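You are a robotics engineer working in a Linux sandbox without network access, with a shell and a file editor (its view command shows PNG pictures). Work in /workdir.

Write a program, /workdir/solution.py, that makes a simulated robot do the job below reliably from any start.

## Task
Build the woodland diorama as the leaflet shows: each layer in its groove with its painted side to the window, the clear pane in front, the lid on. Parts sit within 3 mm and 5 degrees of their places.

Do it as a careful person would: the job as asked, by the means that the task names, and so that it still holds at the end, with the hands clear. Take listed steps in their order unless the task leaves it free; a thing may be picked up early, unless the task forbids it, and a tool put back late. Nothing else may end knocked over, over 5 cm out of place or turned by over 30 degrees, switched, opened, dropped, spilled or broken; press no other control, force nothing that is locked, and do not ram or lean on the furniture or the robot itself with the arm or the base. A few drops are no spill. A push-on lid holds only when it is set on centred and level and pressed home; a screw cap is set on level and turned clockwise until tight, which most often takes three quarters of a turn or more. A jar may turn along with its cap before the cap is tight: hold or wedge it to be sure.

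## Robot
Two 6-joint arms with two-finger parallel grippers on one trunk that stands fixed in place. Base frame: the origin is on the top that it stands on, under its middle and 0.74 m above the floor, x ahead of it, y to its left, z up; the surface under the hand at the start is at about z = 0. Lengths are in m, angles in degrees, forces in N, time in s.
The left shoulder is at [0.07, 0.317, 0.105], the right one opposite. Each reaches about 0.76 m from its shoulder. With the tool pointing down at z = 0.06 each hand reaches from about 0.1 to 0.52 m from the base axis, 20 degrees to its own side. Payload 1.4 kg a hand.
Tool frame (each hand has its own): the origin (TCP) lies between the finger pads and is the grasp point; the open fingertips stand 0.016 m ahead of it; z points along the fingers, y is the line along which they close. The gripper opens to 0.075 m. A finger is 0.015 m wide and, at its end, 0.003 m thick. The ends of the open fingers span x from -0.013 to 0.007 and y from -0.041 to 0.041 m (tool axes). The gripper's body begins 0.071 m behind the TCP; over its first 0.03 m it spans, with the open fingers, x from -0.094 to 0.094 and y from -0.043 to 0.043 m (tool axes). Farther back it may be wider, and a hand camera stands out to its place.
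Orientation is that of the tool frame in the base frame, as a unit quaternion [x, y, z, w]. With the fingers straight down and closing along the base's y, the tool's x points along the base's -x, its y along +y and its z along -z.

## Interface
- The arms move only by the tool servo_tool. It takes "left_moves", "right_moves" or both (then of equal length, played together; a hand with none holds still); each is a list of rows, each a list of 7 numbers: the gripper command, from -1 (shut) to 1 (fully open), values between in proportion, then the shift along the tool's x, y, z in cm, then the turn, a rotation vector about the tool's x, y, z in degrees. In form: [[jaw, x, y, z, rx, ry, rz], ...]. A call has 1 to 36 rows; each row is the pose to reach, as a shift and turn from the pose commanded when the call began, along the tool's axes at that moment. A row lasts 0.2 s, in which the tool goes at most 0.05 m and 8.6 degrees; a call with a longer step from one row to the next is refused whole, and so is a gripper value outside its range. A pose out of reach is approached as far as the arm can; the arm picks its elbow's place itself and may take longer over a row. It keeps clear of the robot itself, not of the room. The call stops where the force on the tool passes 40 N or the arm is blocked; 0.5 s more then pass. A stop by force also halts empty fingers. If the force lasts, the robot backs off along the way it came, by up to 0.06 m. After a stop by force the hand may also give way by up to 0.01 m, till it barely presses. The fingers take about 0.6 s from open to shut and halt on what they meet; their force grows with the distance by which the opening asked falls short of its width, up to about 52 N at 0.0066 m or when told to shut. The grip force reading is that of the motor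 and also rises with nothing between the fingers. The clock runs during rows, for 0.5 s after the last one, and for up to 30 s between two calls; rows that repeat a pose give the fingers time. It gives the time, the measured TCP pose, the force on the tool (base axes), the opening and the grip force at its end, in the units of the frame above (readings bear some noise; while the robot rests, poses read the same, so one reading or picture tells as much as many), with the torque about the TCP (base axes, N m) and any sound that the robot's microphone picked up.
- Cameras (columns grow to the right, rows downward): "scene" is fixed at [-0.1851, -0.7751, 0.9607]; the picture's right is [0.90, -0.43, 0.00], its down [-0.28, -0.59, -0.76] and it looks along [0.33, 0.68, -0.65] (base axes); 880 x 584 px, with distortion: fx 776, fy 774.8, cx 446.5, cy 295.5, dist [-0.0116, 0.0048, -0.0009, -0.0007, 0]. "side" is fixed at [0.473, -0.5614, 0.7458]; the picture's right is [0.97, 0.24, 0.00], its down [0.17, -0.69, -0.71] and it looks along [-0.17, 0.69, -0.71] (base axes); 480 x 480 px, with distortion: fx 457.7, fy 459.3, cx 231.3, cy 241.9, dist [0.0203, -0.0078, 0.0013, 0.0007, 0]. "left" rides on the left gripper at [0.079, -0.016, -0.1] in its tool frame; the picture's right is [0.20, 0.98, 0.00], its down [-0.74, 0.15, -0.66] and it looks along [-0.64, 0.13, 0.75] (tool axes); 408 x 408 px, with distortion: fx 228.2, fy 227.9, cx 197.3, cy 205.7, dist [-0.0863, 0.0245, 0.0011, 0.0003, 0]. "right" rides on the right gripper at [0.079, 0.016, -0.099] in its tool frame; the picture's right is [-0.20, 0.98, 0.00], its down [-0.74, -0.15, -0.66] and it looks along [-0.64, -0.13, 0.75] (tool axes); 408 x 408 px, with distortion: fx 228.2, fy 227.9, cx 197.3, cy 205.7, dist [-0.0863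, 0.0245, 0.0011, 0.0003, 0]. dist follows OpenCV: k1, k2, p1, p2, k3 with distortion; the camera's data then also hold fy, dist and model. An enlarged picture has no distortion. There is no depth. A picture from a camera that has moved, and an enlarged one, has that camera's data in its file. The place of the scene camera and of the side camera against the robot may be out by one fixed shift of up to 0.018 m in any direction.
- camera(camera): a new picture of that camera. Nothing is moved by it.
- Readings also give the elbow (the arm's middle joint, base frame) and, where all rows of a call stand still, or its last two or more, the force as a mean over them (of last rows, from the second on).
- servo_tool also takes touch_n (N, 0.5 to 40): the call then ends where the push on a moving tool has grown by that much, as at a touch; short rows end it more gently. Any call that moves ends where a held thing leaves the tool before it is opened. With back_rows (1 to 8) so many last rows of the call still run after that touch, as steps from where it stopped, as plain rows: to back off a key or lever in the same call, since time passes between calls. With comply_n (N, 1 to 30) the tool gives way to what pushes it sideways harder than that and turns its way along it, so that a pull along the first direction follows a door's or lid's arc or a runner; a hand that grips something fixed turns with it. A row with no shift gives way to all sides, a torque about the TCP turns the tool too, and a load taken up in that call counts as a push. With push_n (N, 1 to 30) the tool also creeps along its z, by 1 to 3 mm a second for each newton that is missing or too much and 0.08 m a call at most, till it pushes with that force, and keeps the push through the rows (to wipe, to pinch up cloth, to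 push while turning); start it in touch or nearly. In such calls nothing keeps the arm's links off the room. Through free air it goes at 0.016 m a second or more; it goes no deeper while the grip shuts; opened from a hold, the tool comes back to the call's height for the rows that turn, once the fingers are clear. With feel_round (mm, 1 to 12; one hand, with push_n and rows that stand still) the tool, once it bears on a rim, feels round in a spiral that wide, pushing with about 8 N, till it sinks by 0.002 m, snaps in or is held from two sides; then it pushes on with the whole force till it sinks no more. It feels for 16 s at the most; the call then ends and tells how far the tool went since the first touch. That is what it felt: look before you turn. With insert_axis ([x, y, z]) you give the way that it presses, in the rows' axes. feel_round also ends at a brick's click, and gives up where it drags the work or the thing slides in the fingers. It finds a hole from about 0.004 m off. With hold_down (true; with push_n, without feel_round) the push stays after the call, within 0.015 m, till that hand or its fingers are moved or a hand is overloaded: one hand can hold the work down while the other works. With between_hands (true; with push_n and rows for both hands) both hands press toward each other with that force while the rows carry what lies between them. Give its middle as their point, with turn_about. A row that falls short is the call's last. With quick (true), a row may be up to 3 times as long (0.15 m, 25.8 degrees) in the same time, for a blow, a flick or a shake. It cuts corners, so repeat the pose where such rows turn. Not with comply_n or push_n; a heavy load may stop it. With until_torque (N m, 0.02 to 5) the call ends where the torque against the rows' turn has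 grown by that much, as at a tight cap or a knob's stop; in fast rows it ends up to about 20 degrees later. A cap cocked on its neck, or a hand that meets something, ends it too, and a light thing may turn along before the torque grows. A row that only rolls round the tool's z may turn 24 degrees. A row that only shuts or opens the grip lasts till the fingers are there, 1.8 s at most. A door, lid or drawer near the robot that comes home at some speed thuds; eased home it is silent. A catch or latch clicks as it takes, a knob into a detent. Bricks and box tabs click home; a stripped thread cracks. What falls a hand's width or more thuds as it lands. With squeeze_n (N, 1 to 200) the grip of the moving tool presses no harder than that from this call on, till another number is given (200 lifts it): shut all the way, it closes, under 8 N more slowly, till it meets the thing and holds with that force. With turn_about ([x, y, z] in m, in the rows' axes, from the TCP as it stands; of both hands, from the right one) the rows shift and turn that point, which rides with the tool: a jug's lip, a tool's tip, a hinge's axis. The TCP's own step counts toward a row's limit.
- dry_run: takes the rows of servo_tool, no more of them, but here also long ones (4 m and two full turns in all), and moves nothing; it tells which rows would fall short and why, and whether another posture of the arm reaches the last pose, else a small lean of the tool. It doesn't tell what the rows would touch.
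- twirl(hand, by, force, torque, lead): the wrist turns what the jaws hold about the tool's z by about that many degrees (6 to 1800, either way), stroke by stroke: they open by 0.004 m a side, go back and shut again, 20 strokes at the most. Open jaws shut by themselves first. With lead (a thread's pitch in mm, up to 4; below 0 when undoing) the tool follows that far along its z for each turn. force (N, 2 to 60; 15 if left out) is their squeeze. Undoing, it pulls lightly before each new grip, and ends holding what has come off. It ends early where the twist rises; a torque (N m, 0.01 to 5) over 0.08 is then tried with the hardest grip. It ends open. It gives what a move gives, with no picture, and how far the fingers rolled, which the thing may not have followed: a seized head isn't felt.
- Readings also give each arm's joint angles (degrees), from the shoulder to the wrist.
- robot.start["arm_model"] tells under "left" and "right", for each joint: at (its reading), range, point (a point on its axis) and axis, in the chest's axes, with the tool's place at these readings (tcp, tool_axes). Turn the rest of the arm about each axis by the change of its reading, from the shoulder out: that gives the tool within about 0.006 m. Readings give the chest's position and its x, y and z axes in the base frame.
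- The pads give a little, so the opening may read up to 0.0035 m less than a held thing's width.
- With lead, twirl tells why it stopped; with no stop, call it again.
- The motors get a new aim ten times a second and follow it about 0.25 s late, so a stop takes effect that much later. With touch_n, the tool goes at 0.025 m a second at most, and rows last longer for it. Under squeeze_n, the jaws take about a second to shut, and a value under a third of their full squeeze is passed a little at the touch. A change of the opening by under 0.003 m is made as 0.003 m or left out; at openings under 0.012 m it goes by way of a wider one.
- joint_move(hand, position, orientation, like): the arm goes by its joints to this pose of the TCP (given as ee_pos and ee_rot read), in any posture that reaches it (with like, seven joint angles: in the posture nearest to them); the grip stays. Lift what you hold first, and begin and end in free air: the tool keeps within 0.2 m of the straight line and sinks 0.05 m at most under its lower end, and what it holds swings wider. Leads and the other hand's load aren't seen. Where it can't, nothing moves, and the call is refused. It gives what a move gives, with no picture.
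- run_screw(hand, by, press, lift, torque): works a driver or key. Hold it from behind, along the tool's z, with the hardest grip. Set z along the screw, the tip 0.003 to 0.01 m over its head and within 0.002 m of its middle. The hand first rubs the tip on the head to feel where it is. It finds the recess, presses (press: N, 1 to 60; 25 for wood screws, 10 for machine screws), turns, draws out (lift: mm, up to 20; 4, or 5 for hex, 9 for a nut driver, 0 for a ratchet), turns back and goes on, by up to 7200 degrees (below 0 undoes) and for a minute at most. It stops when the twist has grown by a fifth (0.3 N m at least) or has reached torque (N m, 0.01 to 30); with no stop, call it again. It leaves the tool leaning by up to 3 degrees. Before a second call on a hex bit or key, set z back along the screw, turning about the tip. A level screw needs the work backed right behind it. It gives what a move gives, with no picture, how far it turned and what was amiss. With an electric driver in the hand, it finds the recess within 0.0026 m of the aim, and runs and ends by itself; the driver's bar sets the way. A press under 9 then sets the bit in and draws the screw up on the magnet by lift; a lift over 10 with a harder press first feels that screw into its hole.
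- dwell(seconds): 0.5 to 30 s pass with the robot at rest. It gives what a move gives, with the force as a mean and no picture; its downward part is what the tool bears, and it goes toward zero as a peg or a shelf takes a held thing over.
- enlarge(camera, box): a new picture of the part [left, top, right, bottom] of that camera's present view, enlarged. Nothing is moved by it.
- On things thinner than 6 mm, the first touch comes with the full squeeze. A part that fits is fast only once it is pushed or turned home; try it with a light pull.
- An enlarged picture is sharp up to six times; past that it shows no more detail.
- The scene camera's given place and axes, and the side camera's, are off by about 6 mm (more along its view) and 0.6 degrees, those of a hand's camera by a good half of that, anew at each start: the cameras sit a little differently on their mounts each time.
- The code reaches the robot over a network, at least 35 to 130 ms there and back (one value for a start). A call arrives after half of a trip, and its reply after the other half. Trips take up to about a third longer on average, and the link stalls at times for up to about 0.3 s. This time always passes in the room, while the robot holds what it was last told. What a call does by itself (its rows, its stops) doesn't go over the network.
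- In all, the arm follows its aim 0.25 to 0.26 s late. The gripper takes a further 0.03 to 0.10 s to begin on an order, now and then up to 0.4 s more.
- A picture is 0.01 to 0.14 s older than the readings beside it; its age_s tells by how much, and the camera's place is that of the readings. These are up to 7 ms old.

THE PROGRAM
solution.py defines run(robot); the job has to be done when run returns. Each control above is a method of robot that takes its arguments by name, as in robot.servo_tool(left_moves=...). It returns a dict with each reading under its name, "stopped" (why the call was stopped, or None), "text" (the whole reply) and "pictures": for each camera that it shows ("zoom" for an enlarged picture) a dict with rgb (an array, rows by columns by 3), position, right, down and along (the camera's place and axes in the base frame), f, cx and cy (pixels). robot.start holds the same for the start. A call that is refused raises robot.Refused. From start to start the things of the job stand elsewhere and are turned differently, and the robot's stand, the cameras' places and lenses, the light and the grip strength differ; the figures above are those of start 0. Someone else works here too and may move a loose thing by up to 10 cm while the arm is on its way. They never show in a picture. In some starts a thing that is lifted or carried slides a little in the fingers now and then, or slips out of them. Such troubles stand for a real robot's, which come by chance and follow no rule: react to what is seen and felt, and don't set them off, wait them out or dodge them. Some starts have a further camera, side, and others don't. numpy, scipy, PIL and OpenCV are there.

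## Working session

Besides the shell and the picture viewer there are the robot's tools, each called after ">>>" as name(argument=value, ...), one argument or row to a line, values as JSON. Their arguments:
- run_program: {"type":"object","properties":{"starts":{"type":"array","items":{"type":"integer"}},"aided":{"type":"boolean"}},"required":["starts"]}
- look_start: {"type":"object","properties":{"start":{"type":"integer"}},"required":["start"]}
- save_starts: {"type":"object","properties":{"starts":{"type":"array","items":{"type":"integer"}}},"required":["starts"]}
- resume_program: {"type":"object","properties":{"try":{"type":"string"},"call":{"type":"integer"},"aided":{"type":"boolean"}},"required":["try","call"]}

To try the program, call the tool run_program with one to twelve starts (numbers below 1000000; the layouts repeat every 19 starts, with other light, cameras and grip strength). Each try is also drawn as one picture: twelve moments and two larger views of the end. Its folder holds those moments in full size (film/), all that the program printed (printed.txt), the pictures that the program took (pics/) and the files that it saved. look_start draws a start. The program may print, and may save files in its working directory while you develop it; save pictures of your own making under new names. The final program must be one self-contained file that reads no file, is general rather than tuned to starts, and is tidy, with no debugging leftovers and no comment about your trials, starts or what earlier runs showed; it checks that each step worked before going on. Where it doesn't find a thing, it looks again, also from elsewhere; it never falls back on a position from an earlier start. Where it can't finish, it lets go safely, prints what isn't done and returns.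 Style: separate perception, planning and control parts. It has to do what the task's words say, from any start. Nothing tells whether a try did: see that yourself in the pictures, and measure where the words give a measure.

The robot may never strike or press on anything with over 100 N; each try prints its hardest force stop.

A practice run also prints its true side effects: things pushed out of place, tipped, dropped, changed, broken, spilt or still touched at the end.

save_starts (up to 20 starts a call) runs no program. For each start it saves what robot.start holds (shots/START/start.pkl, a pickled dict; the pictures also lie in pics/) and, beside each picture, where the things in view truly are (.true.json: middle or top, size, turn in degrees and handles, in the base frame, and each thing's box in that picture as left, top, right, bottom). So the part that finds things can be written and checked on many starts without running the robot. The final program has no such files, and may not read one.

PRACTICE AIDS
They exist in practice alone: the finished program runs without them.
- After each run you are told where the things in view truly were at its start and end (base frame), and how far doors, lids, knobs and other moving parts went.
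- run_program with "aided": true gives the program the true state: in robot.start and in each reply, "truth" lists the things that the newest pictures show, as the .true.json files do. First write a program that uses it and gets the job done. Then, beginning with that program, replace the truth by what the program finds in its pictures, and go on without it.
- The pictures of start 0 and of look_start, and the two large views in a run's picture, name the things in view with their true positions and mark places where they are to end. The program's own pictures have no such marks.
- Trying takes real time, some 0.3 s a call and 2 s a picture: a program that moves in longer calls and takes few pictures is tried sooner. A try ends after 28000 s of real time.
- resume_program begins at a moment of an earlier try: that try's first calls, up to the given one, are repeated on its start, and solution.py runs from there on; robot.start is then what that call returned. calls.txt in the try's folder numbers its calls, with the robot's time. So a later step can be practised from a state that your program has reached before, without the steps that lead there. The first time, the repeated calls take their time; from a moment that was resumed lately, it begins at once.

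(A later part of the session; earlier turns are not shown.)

```bash
cd /workdir && cat src/d_*.py src/e_e*.py src/f_*.py
```

```text
# ======================================================================
# Perception: pictures and colours
# ======================================================================

class View:
    """A picture and its camera as reported. The camera's axes are right, down and along."""

    def __init__(self, camera, picture, cast=1.0):
        self.camera, self.rgb, self.cast = camera, np.asarray(picture["rgb"]), cast
        axes = np.c_[picture["right"], picture["down"], picture["along"]]
        self.pose = pose(picture["position"], Rotation.from_matrix(axes).as_matrix())
        self.focal = np.array([picture["f"], picture.get("fy", picture["f"])], float)
        self.centre = np.array([picture["cx"], picture["cy"]], float)
        self.dist = np.asarray(picture.get("dist", np.zeros(5)), float)
        self.size = np.array(self.rgb.shape[1::-1])
        self.smooth = cv2.GaussianBlur((self.rgb / cast).astype(np.float32), (0, 0), 0.6)

    def pixels(self, points):
        """Where points, given in the camera's frame, show in the picture."""
        flat = points[..., :2] / np.maximum(points[..., 2:], 1e-3)
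        if self.dist.any():
            k1, k2, p1, p2 = self.dist[:4]
            x, y = flat[..., 0], flat[..., 1]
            r2 = np.minimum(x * x + y * y, 3.0)
            flat = flat * (1 + k1 * r2 + k2 * r2 * r2)[..., None] + np.stack(
                [2 * p1 * x * y + p2 * (r2 + 2 * x * x), p1 * (r2 + 2 * y * y) + 2 * p2 * x * y], -1)
        return flat * self.focal + self.centre

    def rays(self, every):
        """Rays of unit depth through a grid of pixels, by rows."""
        grid = np.dstack(np.meshgrid(*(np.arange(0, size, every, float) for size in self.size)))
        flat = cv2.undistortPoints(((grid - self.centre) / self.focal).reshape(-1, 1, 2), np.eye(3), self.dist)
        return np.dstack([flat.reshape(grid.shape), np.ones(grid.shape[:2])])

    def holds(self, pixels, border=2):
        return ((pixels >= border) & (pixels <= self.size - 1 - border)).all(-1)


def sample(image, pixels):
    """The image's values at pixel positions of any array shape."""
    flat = pixels.reshape(-1, 2).clip(-1e4, 1e4).astype(np.float32)
    padded = np.concatenate([flat, np.zeros((1024 - len(flat) % 1024, 2), np.float32)])
    values = cv2.remap(image, padded.reshape(-1, 1024, 2), None, cv2.INTER_LINEAR, borderMode=cv2.BORDER_REPLICATE)
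    return values.reshape((-1,) + image.shape[2:])[:len(flat)].reshape(pixels.shape[:-1] + image.shape[2:])


# Each material's colour in shade, in full light, and with a sheen on it.
COLOURS = {DARK_WOOD: ((38, 26, 17), (120, 82, 54), (140, 108, 85)),
           PALE_WOOD: ((80, 66, 45), (200, 165, 108), (235, 210, 170)),
           PLYWOOD: ((62, 50, 34), (150, 120, 78), (225, 200, 150)),
           FLOOR: ((125, 122, 114), (240, 236, 224), (245, 245, 243)),
           BOARD: ((68, 73, 72), (150, 163, 162), (170, 177, 175)),
           PAPER: ((145, 141, 132), (230, 223, 206), (240, 238, 230)),
           BLUE: ((22, 35, 64), (55, 90, 175), (100, 120, 175)),
           PURPLE: ((62, 43, 72), (140, 100, 175), (165, 135, 190)),
           TEAL: ((16, 66, 58), (40, 150, 135), (100, 165, 155)),
           GREEN: ((22, 56, 18), (55, 135, 48), (100, 155, 92)),
           YELLOW: ((88, 70, 14), (220, 178, 32), (225, 195, 90)),
           RED: ((78, 20, 15), (190, 42, 32), (195, 92, 80)),
           BLACK: ((12, 12, 11), (36, 35, 33), (70, 68, 66)),
           COPPER: ((90, 58, 32), (195, 125, 65), (215, 160, 112), (175, 158, 148))}


def tone(rgb):
    """Redness, blueness and lightness."""
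    logs = np.log(np.asarray(rgb, np.float32) + 10)
    return np.stack([logs[..., 0] - logs[..., 1], logs[..., 2] - logs[..., 1], logs.max(-1)], -1)


def likeness(tones, material, most_lights=3):
    """How well tones suit a material, from 0 to 1."""
    if material == ANY_PAINT:
        return np.max([likeness(tones, paint) for paint in LAYERS.values() if paint not in (BLACK, COPPER)], 0)
    shaded, *lights = tone(COLOURS[material])
    hue_slack = 0.055 + 0.1 * np.linalg.norm(shaded[:2])
    slack = np.array([hue_slack, hue_slack * 1.2, 0.3], np.float32)
    offset, miss = (tones - shaded) / slack, np.inf
    for span in (lights[:most_lights] - shaded) / slack:
        share = np.clip(offset @ span / (span @ span), 0, 1)
        miss = np.minimum(miss, np.square(offset - share[..., None] * span).sum(-1))
    return 1 / (1 + (miss / 2.5) ** 2)


# ======================================================================
# Perception: fitting a model to a picture
# ======================================================================

Fit = namedtuple("Fit", "pose information score count")


def first_hit(bodies, eye, rays):
    """How far along each ray the first of some placed models lies, and its material."""
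    depth, material = np.full(len(rays), np.inf), np.full(len(rays), BACKGROUND)
    for model, placed in bodies:
        far, kind = model.first_hit(apply(inverse(placed), eye), rays @ placed[:3, :3])
        depth, material = np.minimum(depth, far), np.where(far < depth, kind, material)
    return depth, material


def behind_balls(points, balls):
    """Which points are hidden from an eye at the origin."""
    balls = balls[np.linalg.norm(balls[:, :3], axis=1) > balls[:, 3] + 0.02]
    along = unit(points) @ balls[:, :3].T
    return ((np.square(balls[:, :3]).sum(1) - along ** 2 < balls[:, 3] ** 2) & (along > 0)
            & (along < np.linalg.norm(points, axis=1)[:, None] + 0.003)).any(1)


class Sight:
    """What a camera should show of a group of things.

    Members and covers are placed models in the group's frame; the robot's balls are in the camera's.
    """

    def __init__(self, view, members, covers, balls):
        self.view, self.members, self.covers, self.balls = view, members, covers, balls
        self.points = np.concatenate([apply(placed, model.points) for model, placed in members])
        self.tangents = np.concatenate([model.tangents @ placed[:3, :3].T for model, placed in members])

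    def in_the_open(self, local):
        """Which points in the camera's frame lie within the picture and not behind the robot."""
        return self.view.holds(self.view.pixels(local), 4) & (local[:, 2] > 0.02) & ~behind_balls(local, self.balls)

    def materials(self, eye, rays):
        """What lies at the ends of rays or beyond them. Whatever is in the way counts as scenery."""
        depth, material = first_hit(self.members, eye, rays)
        covered = first_hit(self.covers, eye, rays)[0]
        return np.minimum(depth, covered), np.where(covered < depth, SCENERY, material)

    def borders(self, in_camera, every=1):
        """The marks that show as a border between two materials, and those materials."""
        index = np.arange(0, len(self.points), every)
        index = index[self.in_the_open(apply(in_camera, self.points[index]))]
        eye = inverse(in_camera)[:3, 3]
        rays = self.points[index] - eye
        length = np.linalg.norm(rays, axis=1)
        seen = (self.materials(eye, rays)[0] - 1) * length > -0.0003
        index, rays, length = index[seen], rays[seen], length[seen]
        aside = unit(np.cross(rays, self.tangents[index])) * (length[:, None] * 1.5 / self.view.focal[0]).clip(0, 0.002)
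        depth, material = (values.reshape(2, -1) for values in self.materials(eye, np.r_[rays - aside, rays + aside]))
        material[(material == SCENERY) & ((depth - 1) * length > 0.01)] = BACKGROUND
        border = (material[0] != material[1]) & (material != SCENERY).all(0)
        return index[border], material[:, border]

    def surface(self, in_camera, count=300):
        """The expected material and the picture's tone at points spread over the members."""
        eye = inverse(in_camera)[:3, 3]
        aims = np.concatenate([apply(placed, RANDOM.uniform(model.bounds[0], model.bounds[-1], (count, 3)))
                               for model, placed in self.members])
        aims = aims[self.in_the_open(apply(in_camera, aims))]
        material = self.materials(eye, aims - eye)[1]
        solid = material > SCENERY
        return material[solid], tone(sample(self.view.smooth, self.view.pixels(apply(in_camera, aims[solid]))))

    def robot_mask(self):
        view = self.view
        mask = np.zeros(view.rgb.shape[:2], np.uint8)
        for ball, pixel in zip(self.balls, view.pixels(self.balls[:, :3])):
            if ball[2] > 1.5 * ball[3]:
                cv2.circle(mask, pixel.astype(int).tolist(), int(view.focal[0] * ball[3] / ball[2]) + 2, 1, -1)
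        return mask > 0

    def colour_match(self, in_camera):
        """How well the picture's colours suit the members, point by point."""
        return each_likeness(*self.surface(in_camera))


def each_likeness(materials, tones):
    result = np.ones(tones.shape[:-1])
    for material in set(materials) - {BACKGROUND}:
        result[materials == material] = likeness(tones[materials == material], material)
    return result


class Edges:
    """For each visible mark, the likeliest edges of the picture to either side of it."""

    def __init__(self, sight, in_camera, cov, choices=6):
        view = sight.view
        index, materials = sight.borders(in_camera)
        self.count = len(index)
        if self.count < 8:
            return
        points = sight.points[index]
        self.pixels = view.pixels(apply(in_camera, points))
        self.along = unit(view.pixels(apply(in_camera, points + 1e-4 * sight.tangents[index])) - self.pixels)
        normal = np.c_[-self.along[:, 1], self.along[:, 0]]
        nudged = view.pixels(apply(in_camera @ np.array([twist_to_pose(step) for step in np.eye(6) * 1e-6]), points))
        self.slopes = ((nudged - self.pixels) * normal).sum(2).T / 1e-6
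        self.noise = np.hypot(0.7, 0.0003 * view.focal[0] / np.median(apply(in_camera, points)[:, 2]))
        doubt = np.percentile(np.sqrt((self.slopes @ cov * self.slopes).sum(1)), 80)
        self.reach = int(np.clip(2.7 * doubt + 3 * self.noise, 4, 110))

        steps = np.arange(-self.reach - 2, self.reach + 3)
        line = self.pixels[:, None] + steps[:, None] * normal[:, None]
        colours = np.mean([sample(view.smooth, line + k * self.along[:, None]) for k in (-2, -1, 0, 1, 2)], 0)
        steep = np.sqrt(np.square(np.gradient(colours, axis=1)).mean(2))
        left, middle, right = steep[:, 1:-3], steep[:, 2:-2], steep[:, 3:-1]
        before, after = colours[:, :-4], colours[:, 4:]
        contrast = np.square(after - before).mean(2) / ((after + before).mean(2) / 2 + 25) ** 2
        worth = contrast / (contrast + 0.1 ** 2) * (middle > left) * (middle >= right) * view.holds(line[:, 2:-2])
        first, second = (0.05 + each_likeness(side, tone(colours)) for side in materials)
        proper, reverse = first[:, :-4] * second[:, 4:], first[:, 4:] * second[:, :-4]
        worth *= proper / (proper + 0.5 * reverse + 0.1)
        fine = steps[2:-2] + 0.5 * (right - left) / np.maximum(2 * middle - left - right, 1e-6)
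        best = np.argsort(-worth, axis=1)[:, :choices]
        self.worth = np.take_along_axis(worth, best, 1)
        self.offsets = np.where(self.worth > 0, np.take_along_axis(fine, best, 1), 0)

    def settle(self, twists, centre, stiffness):
        """Let trial twists slide onto the edges, against a pull toward the centre; gives the best of them."""
        products = (self.slopes[:, :, None] * self.slopes[:, None]).reshape(-1, 36)
        share = min(0.5, 40 / self.count)
        for blur in np.geomspace(max(self.reach / 5, 1.5 * self.noise), 1.1 * self.noise, 10):
            miss = self.offsets - (twists @ self.slopes.T)[..., None]
            odds = self.worth * np.exp(-0.5 * np.square(miss / blur, dtype=np.float32))
            sure = odds.sum(2) / (odds.sum(2) + 0.15)
            weight = share / blur ** 2
            information = weight * (sure @ products).reshape(-1, 6, 6)
            pull = weight * (sure * (odds * miss).sum(2) / (odds.sum(2) + 1e-9)) @ self.slopes
            pull += (centre - twists) @ stiffness
            twists = twists + np.linalg.solve(information + stiffness, pull[..., None])[..., 0]
        strain = ((twists - centre) @ stiffness * (twists - centre)).sum(1)
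        best = np.argmax(6 * share * sure.sum(1) - strain / 2)
        self.sure = sure[best]
        return twists[best], information[best], sure[best].mean()


def fit_edges(sight, expected, cov):
    """The pose in the camera's frame at which the members' edges meet the picture's."""
    found, open_share = expected, 1.0
    for _ in range(5):
        edges = Edges(sight, found, cov * open_share ** 2)
        if edges.count < 8:
            return Fit(expected, np.zeros((6, 6)), 0.0, 0)
        trials = RANDOM.normal(size=(min(4 * edges.reach, 120), 6)) @ np.linalg.cholesky(cov).T * 1.2 * open_share
        trials[0] = 0
        twist, information, score = edges.settle(trials, pose_to_twist(inverse(found) @ expected), np.linalg.inv(cov))
        found = found @ twist_to_pose(twist)
        moved = np.abs(edges.slopes @ twist).max()
        if moved < 1.5 * edges.noise:
            break
        open_share *= min(0.5, max(moved, 6) / edges.reach)
    return Fit(found, information, score, edges.count)


# ======================================================================
# Perception: searching the whole table for a thing
# ======================================================================

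CELL, LEVEL, YAW_STEP = 0.006, 0.0125, 10
GRID_X, GRID_Y = np.arange(-0.26, 1.06, CELL), np.arange(-1.02, 1.02, CELL)


def template(members, heading, elevation):
    """Points that show from some direction, with their materials and weights.

    Points just beside the thing count against it if they have its main material too.
    """
    bounds = np.concatenate([apply(placed, model.bounds) for model, placed in members])
    middle, radius = (bounds.min(0) + bounds.max(0)) / 2, np.linalg.norm(np.ptp(bounds, axis=0)) / 2 + 0.01
    axes, steps = (turn("z", heading) @ turn("y", -elevation))[:3, :3], np.linspace(-radius, radius, 26)
    eye = middle + 0.7 * axes[:, 0]
    rays = middle + corners([0], steps, steps) @ axes.T - eye
    depth, material = first_hit(members, eye, rays)
    inside = np.isfinite(depth)
    beside = (cv2.dilate(inside.reshape(26, 26).astype(np.uint8), np.ones((3, 3))).ravel() > 0) & ~inside
    counts = np.bincount(material, minlength=ANY_PAINT + 1)
    weight = np.where(~np.isin(material, (BACKGROUND, SCENERY, PALE_WOOD, PLYWOOD)), 1 / np.sqrt(counts[material] + 20), 0)
    main = np.bincount(material, weight).argmax()
    weight = weight / max(weight.sum(), 3) - 0.5 * beside / max(beside.sum(), 1)
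    points = eye + rays * np.where(inside, depth, np.minimum(1, eye[2] / np.abs(rays[:, 2])))[:, None]
    return points[weight != 0], np.where(beside, main, material)[weight != 0], weight[weight != 0]


def material_map(view, material):
    """Where a picture may show a material. Paper is told from a pale wall by the print on it."""
    if material != PAPER:
        return likeness(tone(view.smooth), material)
    blank = cv2.morphologyEx(view.smooth, cv2.MORPH_CLOSE, np.ones((31, 31)))
    paper = likeness(tone(blank), PAPER)
    inked = paper * (view.smooth.sum(2) < 0.7 * blank.sum(2))
    return paper * (cv2.GaussianBlur(inked, (0, 0), 9) / 0.15).clip(0, 1)


def likely_places(sight, camera, yaws, count=4):
    """The poses on the table at which the picture's colours suit the members best."""
    view, robot, unknown = sight.view, sight.robot_mask(), 0.3
    kinds = sorted({kind for model, _ in sight.members for kind in np.concatenate(model.materials) if kind > SCENERY})
    maps = np.dstack([np.where(robot, 0, material_map(view, kind) - unknown) for kind in kinds])
    maps = cv2.GaussianBlur(maps.astype(np.float32), (0, 0), 1).reshape(maps.shape)
    top = max(apply(placed, model.bounds)[:, 2].max() for model, placed in sight.members)
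    volume = []
    for height in np.arange(0, top + 0.06, LEVEL):
        local = apply(inverse(camera), np.stack(np.broadcast_arrays(GRID_X[:, None], GRID_Y, height), -1))
        pixels = view.pixels(local.astype(np.float32))
        inside = view.holds(pixels) & (local[..., 2] > 0.05)
        volume.append(sample(maps, pixels).reshape(*inside.shape, -1) * inside[..., None])
    volume = np.array(volume)
    strides = np.array(volume.strides) // volume.itemsize

    cells = np.array(list(product(np.nonzero(np.abs(GRID_X - 0.4) < 0.32)[0][::2],
                                  np.nonzero(np.abs(GRID_Y) < 0.68)[0][::2])))
    spots = np.c_[GRID_X[cells[:, 0]], GRID_Y[cells[:, 1]]]
    toward = unit(camera[:3, 3] - np.c_[spots, np.full(len(spots), top / 2)])
    angles = np.degrees(np.c_[np.arctan2(toward[:, 1], toward[:, 0]), np.arcsin(toward[:, 2])])
    angles = ((angles / (YAW_STEP, 20)).round() * (YAW_STEP, 20)).astype(int).clip((-180, 20), (180, 80))
    scores = np.zeros((len(cells), len(yaws)))
    seen_from = lru_cache(maxsize=None)(lambda heading, elevation: template(sight.members, heading, elevation))
    for heading, elevation in np.unique(angles, axis=0):
        group = (angles == (heading, elevation)).all(1)
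        for column, yaw in enumerate(yaws):
            points, materials, weights = seen_from((heading - yaw) % 360, elevation)
            offsets = (apply(turn("z", yaw), points) / (CELL, CELL, LEVEL)).round().astype(int) @ strides[[1, 2, 0]]
            index = (cells[group] @ strides[1:3])[:, None] + offsets + np.searchsorted(kinds, materials)
            scores[group, column] = volume.take(index, mode="clip") @ weights
    places = []
    while len(places) < count and scores.max() > 0.08:
        row, column = np.unravel_index(scores.argmax(), scores.shape)
        places.append(on_table(*spots[row], yaws[column]))
        near = np.linalg.norm(spots - spots[row], axis=1) < 0.07
        scores[np.ix_(near, np.cos(np.radians(yaws - yaws[column])) > 0.85)] = -1
    return places


# ======================================================================
# Perception: what is believed about the things, the arms and the cameras
# ======================================================================

Thing = namedtuple("Thing", "parent rest")

ON_TABLE = spread((25, 25, 0.2), (0.05, 0.05, 6))
IN_SLOT = spread((3, 0.5, 0.3), (1.5, 0.2, 0.5))
LET_GO = spread((0.7, 0.5, 5), (0.5, 1, 0.3))
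SEATED = spread((0.7, 0.5, 0.3), (0.5, 0.2, 0.3))
MODEL_ERROR = spread(0.2, 0.1)
JOINT_PLAY = np.array([0.15, 0.12, 0.15, 0.25, 0.25, 0.3])


class World:
    """One Kalman filter over the things' poses and the errors of the arms and cameras.

    A thing rides on its parent: the table (None), another thing or a hand.
    """

    def __init__(self, start):
        self.mean, self.cov, self.places = np.zeros(0), np.zeros((0, 0)), {}
        self.things, self.missing, self.motors, self.opening = {}, {"case", *SLOTS}, {}, {}
        self.cameras = {name: View(name, picture) for name, picture in start["pictures"].items()}
        self.mounts = {hand: inverse(read_pose(start, hand)) @ self.cameras[hand].pose for hand in HANDS}
        for name in self.cameras:
            self.reset((name, "mount"), spread(3, 0.4) if name in HANDS else spread(12, 0.7))
        for hand in HANDS:
            self.reset((hand, "offset"), [1.2, 1.5, 2, 2, 2, 2])
            self.reset((hand, "sag"), [0, 0.12, 0.2, 0.5, 0.5, 0.5])
            self.reset((hand, "slack"), [0, 0.2, 0.2, 0.4, 0.4, 0.4])
            self.reset((hand, "play"), JOINT_PLAY)
        self.note_readings(start)

    def reset(self, key, deviations):
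        """Start some unknowns afresh, at zero."""
        if key not in self.places:
            self.places[key] = len(self.mean) + np.arange(len(deviations))
            self.mean, self.cov = np.pad(self.mean, (0, len(deviations))), np.pad(self.cov, (0, len(deviations)))
        self.fade(key, np.zeros(len(deviations)), deviations)

    def fade(self, key, keep, deviations):
        """Keep only a share of what is known about some unknowns, and add doubt."""
        place = self.places[key]
        self.mean[place] *= keep
        self.cov[:, place] *= keep
        self.cov[place] *= keep[:, None]
        self.cov[place, place] += np.square(deviations)

    def doubt(self, name, deviations):
        self.fade(name, np.ones(6), deviations)

    def doubt_grip(self, name):
        """A held part may have slid between the fingers, or swung about the pinch."""
        pinch = self.relative(self.things[name].parent, name) @ shift(z=PINCH)
        slides = spread((1.5, 0.5, 1.5), (2, 6, 4)) if name not in LAYERS else spread((3, 0.1, 3), (0.1, 5, 0.1))
        twists = np.array([pose_to_twist(pinch @ twist_to_pose(slide) @ inverse(pinch)) for slide in np.diag(slides / 100)])
        self.cov[np.ix_(self.places[name], self.places[name])] += 1e4 * twists.T @ twists

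    def value(self, key):
        return self.mean[self.places[key]]

    def note_readings(self, readings):
        for hand in HANDS:
            motors = solve_joints(hand, read_pose(readings, hand))
            keep = np.exp(-np.abs(motors - self.motors.get(hand, motors)) / 20)
            self.fade((hand, "play"), keep, JOINT_PLAY * np.sqrt(1 - keep ** 2))
            self.motors[hand], self.opening[hand] = motors, round(readings[hand + "_width"], 3)

    def bend(self, hand, joints):
        """What the true joint angles have more than the motors read."""
        torques = gravity_torques(hand, joints)
        return (self.value((hand, "offset")) + self.value((hand, "play")) + self.value((hand, "sag")) * torques
                + self.value((hand, "slack")) * np.tanh(torques / 0.05))

    def joints(self, hand):
        return self.motors[hand] + self.bend(hand, self.motors[hand])

    def motors_for(self, hand, joints):
        return joints - self.bend(hand, joints - self.bend(hand, joints))

    def mount(self, hand):
        return self.mounts[hand] @ twist_to_pose(self.value((hand, "mount")))

    def camera_pose(self, name):
        if name in HANDS:
            return self.pose(name) @ self.mount(name)
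        return self.cameras[name].pose @ twist_to_pose(self.value((name, "mount")))

    def pose(self, name):
        """The true pose of a thing or of a hand's tool."""
        if name is None:
            return np.eye(4)
        if name in HANDS:
            return tool_pose(name, self.joints(name))
        thing = self.things[name]
        return self.pose(thing.parent) @ thing.rest @ twist_to_pose(self.value(name))

    def relative(self, name, base):
        return inverse(self.pose(base)) @ self.pose(name)

    def put(self, name, parent, rest, deviations):
        self.things[name] = Thing(parent, rest)
        self.reset(name, deviations)

    @contextmanager
    def lacking(self, name):
        """For a while, a thing may be anywhere."""
        thing = self.things.pop(name)
        self.missing.add(name)
        try:
            yield
        finally:
            self.things[name] = thing
            self.missing.discard(name)

    def outline(self, name):
        return apply(self.pose(name), FALLEN_MODELS.get(name, MODELS[name]).bounds)

    def middle(self, name):
        return self.outline(name).mean(0)

    def off_seat(self, name):
        """How far a part's lower corners are from their places, in the case's axes."""
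        return apply(self.relative(name, "case"), MODELS[name].feet) - apply(SEATS[name], MODELS[name].feet)

    def holder(self, name):
        parent = self.things[name].parent
        return parent if parent in HANDS else None

    def riders(self, name):
        return [other for other, thing in self.things.items() if thing.parent == name]

    def bodies(self, without):
        return [(MODELS[name], self.pose(name)) for name in self.things if name != without]

    def robot_balls(self, hand):
        return np.concatenate(arm_balls(hand, self.joints(hand), gripper_balls(hand, self.opening[hand])))

    def sight(self, view, name):
        """What a view should show of a thing and of what rides on it."""
        back = inverse(self.pose(name))
        bodies = {other: (MODELS[other], back @ self.pose(other)) for other in self.things}
        members = [bodies.pop(other) for other in [name] + self.riders(name)]
        balls = np.concatenate([POLE_BALLS] + [self.robot_balls(hand) for hand in HANDS])
        return Sight(view, members, list(bodies.values()), move_balls(inverse(self.camera_pose(view.camera)), balls))

    def in_camera(self, camera, name):
        return lambda: inverse(self.camera_pose(camera)) @ self.pose(name)

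    def fit(self, view, name):
        expected, _, cov = self.sensitivity(self.in_camera(view.camera, name))
        return fit_edges(self.sight(view, name), expected, cov)

    def sensitivity(self, measure):
        """A pose that depends on the unknowns, how its twist changes with them, and its covariance."""
        expected = measure()
        back, slopes = inverse(expected), np.zeros((6, len(self.mean)))
        for place in self.places.values():
            kept = self.mean[place]
            self.mean[place] = kept + 1e-5
            matters = np.abs(measure() - expected).max() > 1e-12
            for index, nudge in zip(place, np.eye(6) * 1e-5) if matters else ():
                self.mean[place] = kept + nudge
                slopes[:, index] = (back @ measure())[(0, 1, 2, 2, 0, 1), (3, 3, 3, 1, 2, 0)] / 1e-5
            self.mean[place] = kept
        return expected, slopes, slopes @ self.cov @ slopes.T + np.diag(MODEL_ERROR ** 2)

    def learn(self, measure, fit):
        """Take in a fit that began from the present belief about a pose."""
        before = self.mean.copy()
        for _ in range(2):
            expected, slopes, prior = self.sensitivity(measure)
            gain = self.cov @ slopes.T @ np.linalg.inv(prior)
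            self.mean = before + gain @ (pose_to_twist(inverse(expected) @ fit.pose) + slopes @ (self.mean - before))
        weight = np.linalg.solve(np.eye(6) + fit.information @ prior, fit.information)
        self.cov = self.cov - self.cov @ slopes.T @ weight @ slopes @ self.cov
        self.cov = (self.cov + self.cov.T) / 2


def read_pose(readings, hand):
    return pose(readings[hand + "_ee_pos"], Rotation.from_quat(readings[hand + "_ee_rot"]).as_matrix())
```

```bash
cd /workdir && cat src/e_f*.py src/g_*.py
```

```text
# ======================================================================
# Perception: searching for a part that may be any way up
# ======================================================================

# Probes are points on a part's faces and edges, by turns. A face's probe has a material and no tangent,
# an edge's the reverse. floors tells how much each may speak against a pose, and weights how well it
# shows from each direction in a grid.
Probes = namedtuple("Probes", "points tangents materials floors weights")
BEARINGS, SEARCH_REACH, GROUND_CELL = 8, 0.39, 0.003


def face_probes(model, count):
    """Points on a model's surface with their normals and materials; thin sides and rare materials get their share."""
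    points, materials = [], []
    for eye in model.middle + 3 * unit(RANDOM.normal(size=(200, 3))) * np.ptp(model.bounds, axis=0):
        rays = RANDOM.uniform(model.bounds[0], model.bounds[-1], (50, 3)) - eye
        depth, material = model.first_hit(eye, rays)
        points += list(eye + depth[material > GLASS, None] * rays[material > GLASS])
        materials += list(material[material > GLASS])
    odds = np.bincount(materials)[materials] ** -0.5
    chosen = RANDOM.choice(len(odds), count, p=odds / odds.sum())
    normals = []
    for point in np.c_[points, np.ones(len(points))][chosen]:
        planes = min(model.planes, key=lambda planes: abs((planes @ point).max()))
        normals.append(planes[(planes @ point).argmax(), :3])
    return np.array(points)[chosen], np.array(normals), np.array(materials)[chosen]


def probes_of(model, view, count=300):
    points, normals, materials = face_probes(model, count)
    sight, faces, edges = Sight(view, [(model, np.eye(4))], [], np.zeros((0, 4))), [], []
    ways = unit(corners(*[range(-3, 4)] * 3) + (0.01, 0.02, 0.03))
    for way in ways:
        eye, across = model.middle + way * view.focal[0] / view.size[1], unit(np.cross(way, UP))
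        faces.append((model.first_hit(eye, points - eye)[0] > 0.9999) * (normals @ way).clip(0, 0.6))
        shown = sight.borders(inverse(pose(eye, np.c_[across, np.cross(across, way), -way])))[0]
        edges.append(np.isin(range(len(model.points)), shown) * np.linalg.norm(np.cross(model.tangents, way), axis=1))
    marks = np.resize(RANDOM.permutation(np.nonzero(np.mean(edges, 0) > 0.1)[0]), count)
    areas = np.ptp(model.bounds, axis=0).min() / np.ptp(model.bounds, axis=0)
    weights = np.hstack([part / (part.mean(1, keepdims=True) + 0.01) * np.cbrt(np.abs(ways) @ areas)[:, None]
                         for part in (np.array(faces), np.array(edges)[:, marks])])
    floors = np.r_[np.where(np.abs(normals) @ areas > 0.2, -1, -0.05), -np.ones(count)]
    order = np.arange(2 * count).reshape(2, -1).T.ravel()
    return Probes(np.r_[points, model.points[marks]][order], np.r_[0 * points, model.tangents[marks]][order],
                  np.r_[materials, 0 * materials][order], np.float32(floors[order]), np.float32(weights[:, order]))


def edge_maps(view, faintest):
    """For each bearing, how clearly a picture shows an edge that runs that way."""
    down, right = np.gradient(np.log(cv2.GaussianBlur(view.smooth, (0, 0), 0.7) + 25), axis=(0, 1))
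    doubled = cv2.GaussianBlur(np.dstack([(down ** 2 - right ** 2).mean(2), -2 * (right * down).mean(2)]), (0, 0), 0.7)
    contrast, bearing = np.linalg.norm(doubled, axis=2), np.arctan2(doubled[..., 1], doubled[..., 0])
    crest = (2 * contrast / (cv2.dilate(contrast, np.ones((3, 3))) + 1e-12)).clip(0, 1)
    aligned = np.cos(bearing[..., None] - np.float32(np.arange(BEARINGS) * 2 * np.pi / BEARINGS))
    return (crest * contrast / (contrast + faintest ** 2))[..., None] * (3 * aligned - 1.7).clip(0, 1)


class Clues:
    """Where a picture without distortion shows edges and materials that the known bodies do not account for."""

    def __init__(self, sight, camera, bodies, probes):
        view, self.probes, self.kinds = sight.view, probes, np.unique(probes.materials[::2])
        self.size, self.focal, self.eye, rays = view.size, view.focal[0], camera[:3, 3], view.rays(2)
        self.projection = np.r_[np.c_[np.diag(view.focal), view.centre + 0.5], [UP]] @ inverse(camera)[:3]
        hits = first_hit(bodies, self.eye, rays.reshape(-1, 3) @ camera[:3, :3].T)
        depth, known = (cv2.resize(np.float32(values.reshape(rays.shape[:2]).clip(0, 99)), tuple(view.size),
                                   interpolation=cv2.INTER_NEAREST) for values in hits)
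        self.depth = np.pad(np.where(sight.robot_mask(), -1, depth)[1:-1, 1:-1], 1)
        tones, printed, near = tone(view.smooth), 0.8 * np.isin(known, (PAPER, SCENERY)), np.ones((7, 7))
        outlined = (cv2.morphologyEx(known, cv2.MORPH_GRADIENT, near) > 0) | (depth - cv2.erode(depth, near) > 0.02)
        # The table may look just like plywood.
        known[known == BACKGROUND] = PLYWOOD
        coloured = np.max([likeness(tones, kind) * cv2.dilate(np.uint8(known == kind), near)
                           for kind in set(np.unique(known)) - {SCENERY}] + [printed], 0)
        # A thin painted rim is blurred with its lighter surroundings.
        restored = tone((view.smooth - 0.7 * cv2.morphologyEx(view.smooth, cv2.MORPH_BLACKHAT, np.ones((5, 5)))).clip(0))
        colours = [np.maximum(likeness(tones, kind, 2), likeness(restored, kind, 2)) for kind in self.kinds]
        self.found = np.uint8(255 * np.dstack([edge_maps(view, 0.008 if COPPER in self.kinds else 0.015)] + colours))
        self.expected = np.dstack([np.uint8(255 * np.maximum(0.8 * outlined, printed))] * BEARINGS
                                  + [np.uint8(255 * coloured)] * len(colours))
        self.evidence = None

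    def soften(self, site, radius):
        """Let each clue count within some distance. Edges count for less where there are many."""
        size = 2 * int(radius * self.focal / np.linalg.norm(self.eye - site)) + 1
        found = cv2.blur(cv2.dilate(self.found, np.ones((size, size))), (size, size))
        chance = cv2.blur(found, (4 * size + 21,) * 2) * (np.arange(found.shape[2]) < BEARINGS)
        self.evidence = np.int8(np.float32(found) / 255 * (150 - np.float32(np.maximum(self.expected, chance)) / 2.55) - 50)

    def at(self, pixels, depths, channels):
        """The evidence at some places in the picture, from -0.5 to 1; none where they are hidden."""
        columns, rows = (np.int32(values.clip(0, size - 1)) for values, size in zip(pixels, self.size.tolist()))
        index = rows * int(self.size[0]) + columns
        shown = (depths < self.depth.take(index) + 0.004) & (depths > 0.03)
        return self.evidence.take(index * self.evidence.shape[2] + channels) * shown * np.float32(0.01)

    def material_at(self, points, material):
        x, y, depths = self.projection[:, :3] @ points.T + self.projection[:, 3:]
        return self.at((x, y) / depths.clip(0.01), depths, BEARINGS + list(self.kinds).index(material))

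    def support(self, poses, count):
        """How well the picture suits each of some poses, judged at so many probes."""
        probes, onto = self.probes, np.float32(self.projection @ poses).transpose(1, 0, 2)
        points = onto @ np.float32(np.c_[probes.points[:count], np.ones(count)].T)
        depths, tangents = points[2].clip(0.01), onto[..., :3] @ np.float32(probes.tangents[1:count:2].T)
        pixels = points[:2] / depths
        right, down = tangents[:2] - pixels[..., 1::2] * tangents[2]
        channels = np.tile(BEARINGS + np.int32(np.searchsorted(self.kinds, probes.materials[:count])), (len(poses), 1))
        channels[:, 1::2] = np.int32(np.arctan2(down, right) * (BEARINGS / np.pi) + (BEARINGS + 0.5)) % BEARINGS
        ways = unit(np.einsum("nji,nj->ni", poses[:, :3, :3], self.eye - poses[:, :3, 3]) - probes.points.mean(0))
        weights = probes.weights[np.int32(3 * ways + 3.5) @ (49, 7, 1), :count]
        return (np.maximum(self.at(pixels, depths, channels), probes.floors[:count]) * weights).mean(1)


class OnGround:
    """Where a part may have come to rest among the known bodies round a site."""

    def __init__(self, model, bodies, site):
        self.model, self.site, self.steps = model, site, np.arange(-SEARCH_REACH, SEARCH_REACH, GROUND_CELL)
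        eye = site + 100 * UP
        depth = first_hit(bodies, eye, site + corners(self.steps, self.steps, [0]) - eye)[0]
        heights = np.float32(100 * (1 - depth.clip(0, 1))).reshape(len(self.steps), -1)
        self.least, self.most = cv2.erode(heights, np.ones((3, 3))), cv2.dilate(heights, np.ones((3, 3)))

    def above(self, points, heights):
        cells = np.int32((points[..., :2] - self.site[:2] + SEARCH_REACH) / GROUND_CELL + 0.5).clip(0, len(heights) - 1)
        return points[..., 2] - heights[cells[..., 0], cells[..., 1]]

    def throws(self, all_clues, size=5000):
        """Batches of random poses: any way up where the part's paint shows, and about flat anywhere."""
        probes = all_clues[0].probes
        paint = max(set(probes.materials[::2]) - {PLYWOOD}, key=list(probes.materials).count)
        cells = self.site + corners(self.steps[::2], self.steps[::2], np.arange(0.002, 0.2, 0.007))
        odds = sum(clues.material_at(cells, paint).clip(-0.1) for clues in all_clues).clip(1e-3).astype(float) ** 4
        odds *= self.above(cells, self.least) > 0
        for spots in RANDOM.choice(cells, (12, size), p=odds / odds.sum()):
            yaw, tip, roll = RANDOM.uniform(0, 360, (3, size))
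            roll[::2] -= roll[::2] % 90
            yield (pose(spots) @ turn("z", yaw) @ turn("x", tip) @ turn("y", roll)
                   @ pose(-RANDOM.choice(probes.points[probes.materials == paint], size)))
        for spots in RANDOM.normal(self.site, 0.1, (30, size, 3)):
            yaw, spin = RANDOM.uniform(0, 360, (2, size))
            over = RANDOM.choice(both(90), size) * (np.ptp(self.model.bounds, axis=0).argmin() == 1)
            poses = (pose(spots) @ turn("z", yaw) @ turn("x", RANDOM.normal(0, 9, size)) @ turn("z", spin)
                     @ turn("x", over) @ pose(-self.model.middle))
            yield shift(z=-self.above(apply(poses, probes.points[:40]), self.least).min(1)) @ poses

    def misfit(self, poses, points):
        """How much some poses sink into things, lack a rest on some side, or are far from the site."""
        points, middles = apply(poses, points), apply(poses, self.model.middle)
        sunk = (-self.above(points, self.least) / 0.004 - 0.3).clip(0, 1).mean(1)
        gaps, spokes = self.above(points, self.most).clip(0), (points - middles[:, None])[..., :2]
        unsteady = np.max([(gaps + (spokes @ way).clip(0)).min(1) for way in circle(1)[::2]], 0)
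        return (3 * sunk + (30 * gaps.min(1) - 0.06).clip(0, 0.5) + (3 * unsteady - 0.02).clip(0, 0.05)
                + 0.4 * np.square(middles - self.site)[:, :2].sum(1))


class InFingers:
    """Where a part may be that was last known to be pinched at some point."""

    def __init__(self, last, pinch):
        self.last, self.site = last, pinch

    def throws(self, _, size=5000):
        for width in np.geomspace(0.003, 0.015, 6):
            yield pose(self.site) @ jolts(width, size, 40) @ pose(-self.site) @ self.last

    def misfit(self, poses, _):
        return gap(self.last, poses)[1] / 15000


def jolts(width, count, turn_per_metre=25):
    """Random small moves."""
    twists = RANDOM.normal(size=(count, 6)) * width * RANDOM.uniform(0.2, 1, (count, 1))
    return pose(twists[:, :3], Rotation.from_rotvec(turn_per_metre * twists[:, 3:]).as_matrix())


def best_distinct(model, poses, scores, count):
    """The best poses that differ from each other."""
    poses, kept = poses[np.argsort(-scores)[:5000]], []
    places = apply(poses, model.bounds[[0, 3, 5, 6]])
    while len(kept) < count and len(poses):
        kept.append(poses[0])
        apart = np.abs(places - places[0]).max((1, 2)) > 0.01
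        poses, places = poses[apart], places[apart]
    return np.array(kept)


def likeliest_pose(model, all_clues, prior):
    """Throw a part at random, and let the best throws creep to where they suit the clues. Gives a score too."""
    def rate(poses, count):
        return sum(clues.support(poses, count) for clues in all_clues) / len(all_clues)

    flips = [turn("y", quarter) @ turn("z", half) for quarter in (0, 90, 180, 270) for half in (0, 180)] + [turn("z", 90)]
    poses = scores = None
    for size, radius, count in (400, 0.005, 80), (150, 0.003, 120), (50, 0.0015, 300), (12, 0.0007, 600):
        for clues in all_clues:
            clues.soften(prior.site, radius)
        if poses is None:
            poses, scores = map(np.concatenate, zip(*[(batch, rate(batch, 50)) for batch in prior.throws(all_clues)]))
        poses = best_distinct(model, poses, scores, size)
        for stride in np.geomspace(1.5 * radius + 0.002, 0.4 * radius + 0.0002, 10 + count // 50):
            moves = pose(model.middle) @ np.r_[flips, jolts(stride, 24)] @ pose(-model.middle)
            trials = (poses[:, None] @ moves).reshape(-1, 4, 4)
            scores = (rate(trials, count) - prior.misfit(trials, all_clues[0].probes.points[1:count:2])).reshape(len(poses), -1)
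            poses, scores = trials[np.arange(len(poses)) * len(moves) + scores.argmax(1)], scores.max(1)
    return poses[scores.argmax()], scores.max()


# ======================================================================
# Perception: taking pictures and learning from them
# ======================================================================

GOOD_FIT, FEWEST_MARKS = 0.52, 25
STANDING = ("case", "rack", "board", "leaflet")


class Eyes:
    def __init__(self, robot, world):
        self.robot, self.world = robot, world
        self.fixed = [camera for camera in world.cameras if camera not in HANDS]
        for camera in self.fixed:
            world.cameras[camera] = View(camera, robot.start["pictures"][camera], self.colour_cast(camera))

    def colour_cast(self, camera):
        """The tint that a fixed camera gives to the robot's white arms."""
        view = self.world.cameras[camera]
        links = np.concatenate([self.world.robot_balls(hand) for hand in HANDS])
        pixels = view.pixels(apply(inverse(view.pose), links[links[:, 3] > 0.04, :3]))
        colours = sample(cv2.blur(view.smooth, (5, 5)), pixels[view.holds(pixels)])
        white = colours[(colours.max(1) < 250) & (colours.min(1) > np.maximum(110, 0.8 * colours.max(1)))]
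        return np.median(white / white.mean(1, keepdims=True), 0) if len(white) > 2 else 1.0

    def whole(self, camera):
        return View(camera, self.robot.camera(camera=camera)["pictures"][camera], self.world.cameras[camera].cast)

    def close_up(self, camera, names):
        return self.enlarged(camera, np.concatenate([apply(self.world.pose(name), MODELS[name].points) for name in names]))

    def enlarged(self, camera, points):
        view = self.world.cameras[camera]
        pixels = view.pixels(apply(inverse(self.world.camera_pose(camera)), points))
        pixels = pixels[view.holds(pixels)] if view.holds(pixels).any() else np.array([(0, 0), view.size])
        low, high = pixels.min(0) - 14, pixels.max(0) + 14
        half = view.size / 2 * np.clip(((high - low) / view.size).max(), 1 / 5, 1)
        middle = np.clip((low + high) / 2, half, view.size - half)
        reply = self.robot.enlarge(camera=camera, box=np.r_[middle - half, middle + half].round().astype(int).tolist())
        return View(camera, reply["pictures"]["zoom"], view.cast)

    def marks_in_view(self, camera, name):
        sight = self.world.sight(self.world.cameras[camera], name)
        return 2 * len(sight.borders(self.world.in_camera(camera, name)(), every=2)[0])

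    def measure(self, view, name, fewest_marks=FEWEST_MARKS):
        """Learn from a view. True if the thing shows where expected, False if not, None if it is hidden."""
        fit = self.world.fit(view, name)
        if fit.count < fewest_marks:
            return None
        if fit.score > GOOD_FIT:
            self.world.learn(self.world.in_camera(view.camera, name), fit)
        return bool(fit.score > GOOD_FIT)

    def look(self, names, cameras, wanted=1, fewest_marks=FEWEST_MARKS):
        """Look with one camera after another until each thing was seen often enough.

        Gives for each thing whether it is where expected, or None if no camera could tell.
        """
        verdicts = {name: [] for name in names}
        for camera in cameras:
            lacking = [name for name in names if sum(verdicts[name]) < wanted]
            if any(self.marks_in_view(camera, name) >= fewest_marks for name in lacking):
                view = self.close_up(camera, names)
                for name in names:
                    verdict = self.measure(view, name, fewest_marks)
                    verdicts[name] += [] if verdict is None else [verdict]
        return [any(found) if found else None for found in verdicts.values()]

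    def search(self, view, name):
        """Search a whole picture for a thing that stands on the table, with what rides on it."""
        trial = copy.deepcopy(self.world)
        if name not in trial.things:
            trial.put(name, None, np.eye(4), ON_TABLE)
            for slot in UNKNOWN_LAYERS:
                if slot[0] == name:
                    trial.put(slot, name, UNKNOWN_LAYERS[slot], IN_SLOT)
            if name == "board":
                trial.put("lid", name, LID_ON_BOARD, ON_TABLE / 3)
        best, best_merit = None, 0.0
        yaws = np.arange(-110, -69, YAW_STEP) if name == "leaflet" else np.arange(0, 360, YAW_STEP)
        for place in likely_places(trial.sight(view, name), trial.camera_pose(view.camera), yaws):
            trial.put(name, None, place, ON_TABLE)
            fit = trial.fit(view, name)
            if fit.count > 5 * FEWEST_MARKS and fit.score > GOOD_FIT + 0.12 * (name == "leaflet"):
                faces_robot = place[0, 1] > 0
                merit = fit.score + 0.1 * faces_robot + np.r_[trial.sight(view, name).colour_match(fit.pose), 0].mean()
                if merit > max(best_merit, 1.2):
                    best, best_merit = (place, fit), merit
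        if best:
            trial.put(name, None, best[0], ON_TABLE)
            trial.learn(trial.in_camera(view.camera, name), best[1])
            trial.missing.discard(name)
            vars(self.world).update(vars(trial))
        return best is not None

    def take_in(self, view, first=None):
        """Measure the standing things that are known, and search the view for the others."""
        known = sorted(set(STANDING) & set(self.world.things), key=lambda name: (name != first, STANDING.index(name)))
        moved = [name for name in known if self.measure(view, name, 2 * FEWEST_MARKS) is False and name != "leaflet"]
        for name in STANDING:
            if name in moved or name not in known:
                self.search(view, name)

    def glimpse(self, view):
        """A glimpse is a view with the world as it was believed to be then."""
        return view, copy.deepcopy(self.world)

    def name_layers(self, glimpses):
        """Tell by their paint which layer stands in which slot, and which way round."""
        slots, names = list(UNKNOWN_LAYERS), list(LAYERS)
        evidence = np.zeros((len(slots), len(names), 2)) + (0.1, 0)
        for (view, world), (row, slot) in product(glimpses, enumerate(slots)):
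            sight, in_camera = world.sight(view, slot), world.in_camera(view.camera, slot)()
            for (column, name), way in product(enumerate(names), (0, 1)):
                sight.members = [(MODELS[name], turn("z", 180 * way))]
                match = sight.colour_match(in_camera)
                evidence[row, column, way] += (match - 0.3).sum() / (len(match) + 30)
        for row, column in zip(*linear_sum_assignment(evidence.max(2), maximize=True)):
            stand, rest = self.world.things.pop(slots[row])
            way = evidence[row, column].argmax() * (LAYERS[names[column]] != COPPER)
            self.world.put(names[column], stand, rest @ turn("z", 180 * way), IN_SLOT)


def find_part(name, glimpses, prior):
    """The pose of a part that suits some glimpses best, and its score."""
    model = FALLEN_MODELS[name]
    probes = probes_of(model, glimpses[0][0])
    return likeliest_pose(model, [Clues(world.sight(view, "rack"), world.camera_pose(view.camera), world.bodies(name), probes)
                                  for view, world in glimpses], prior)
```

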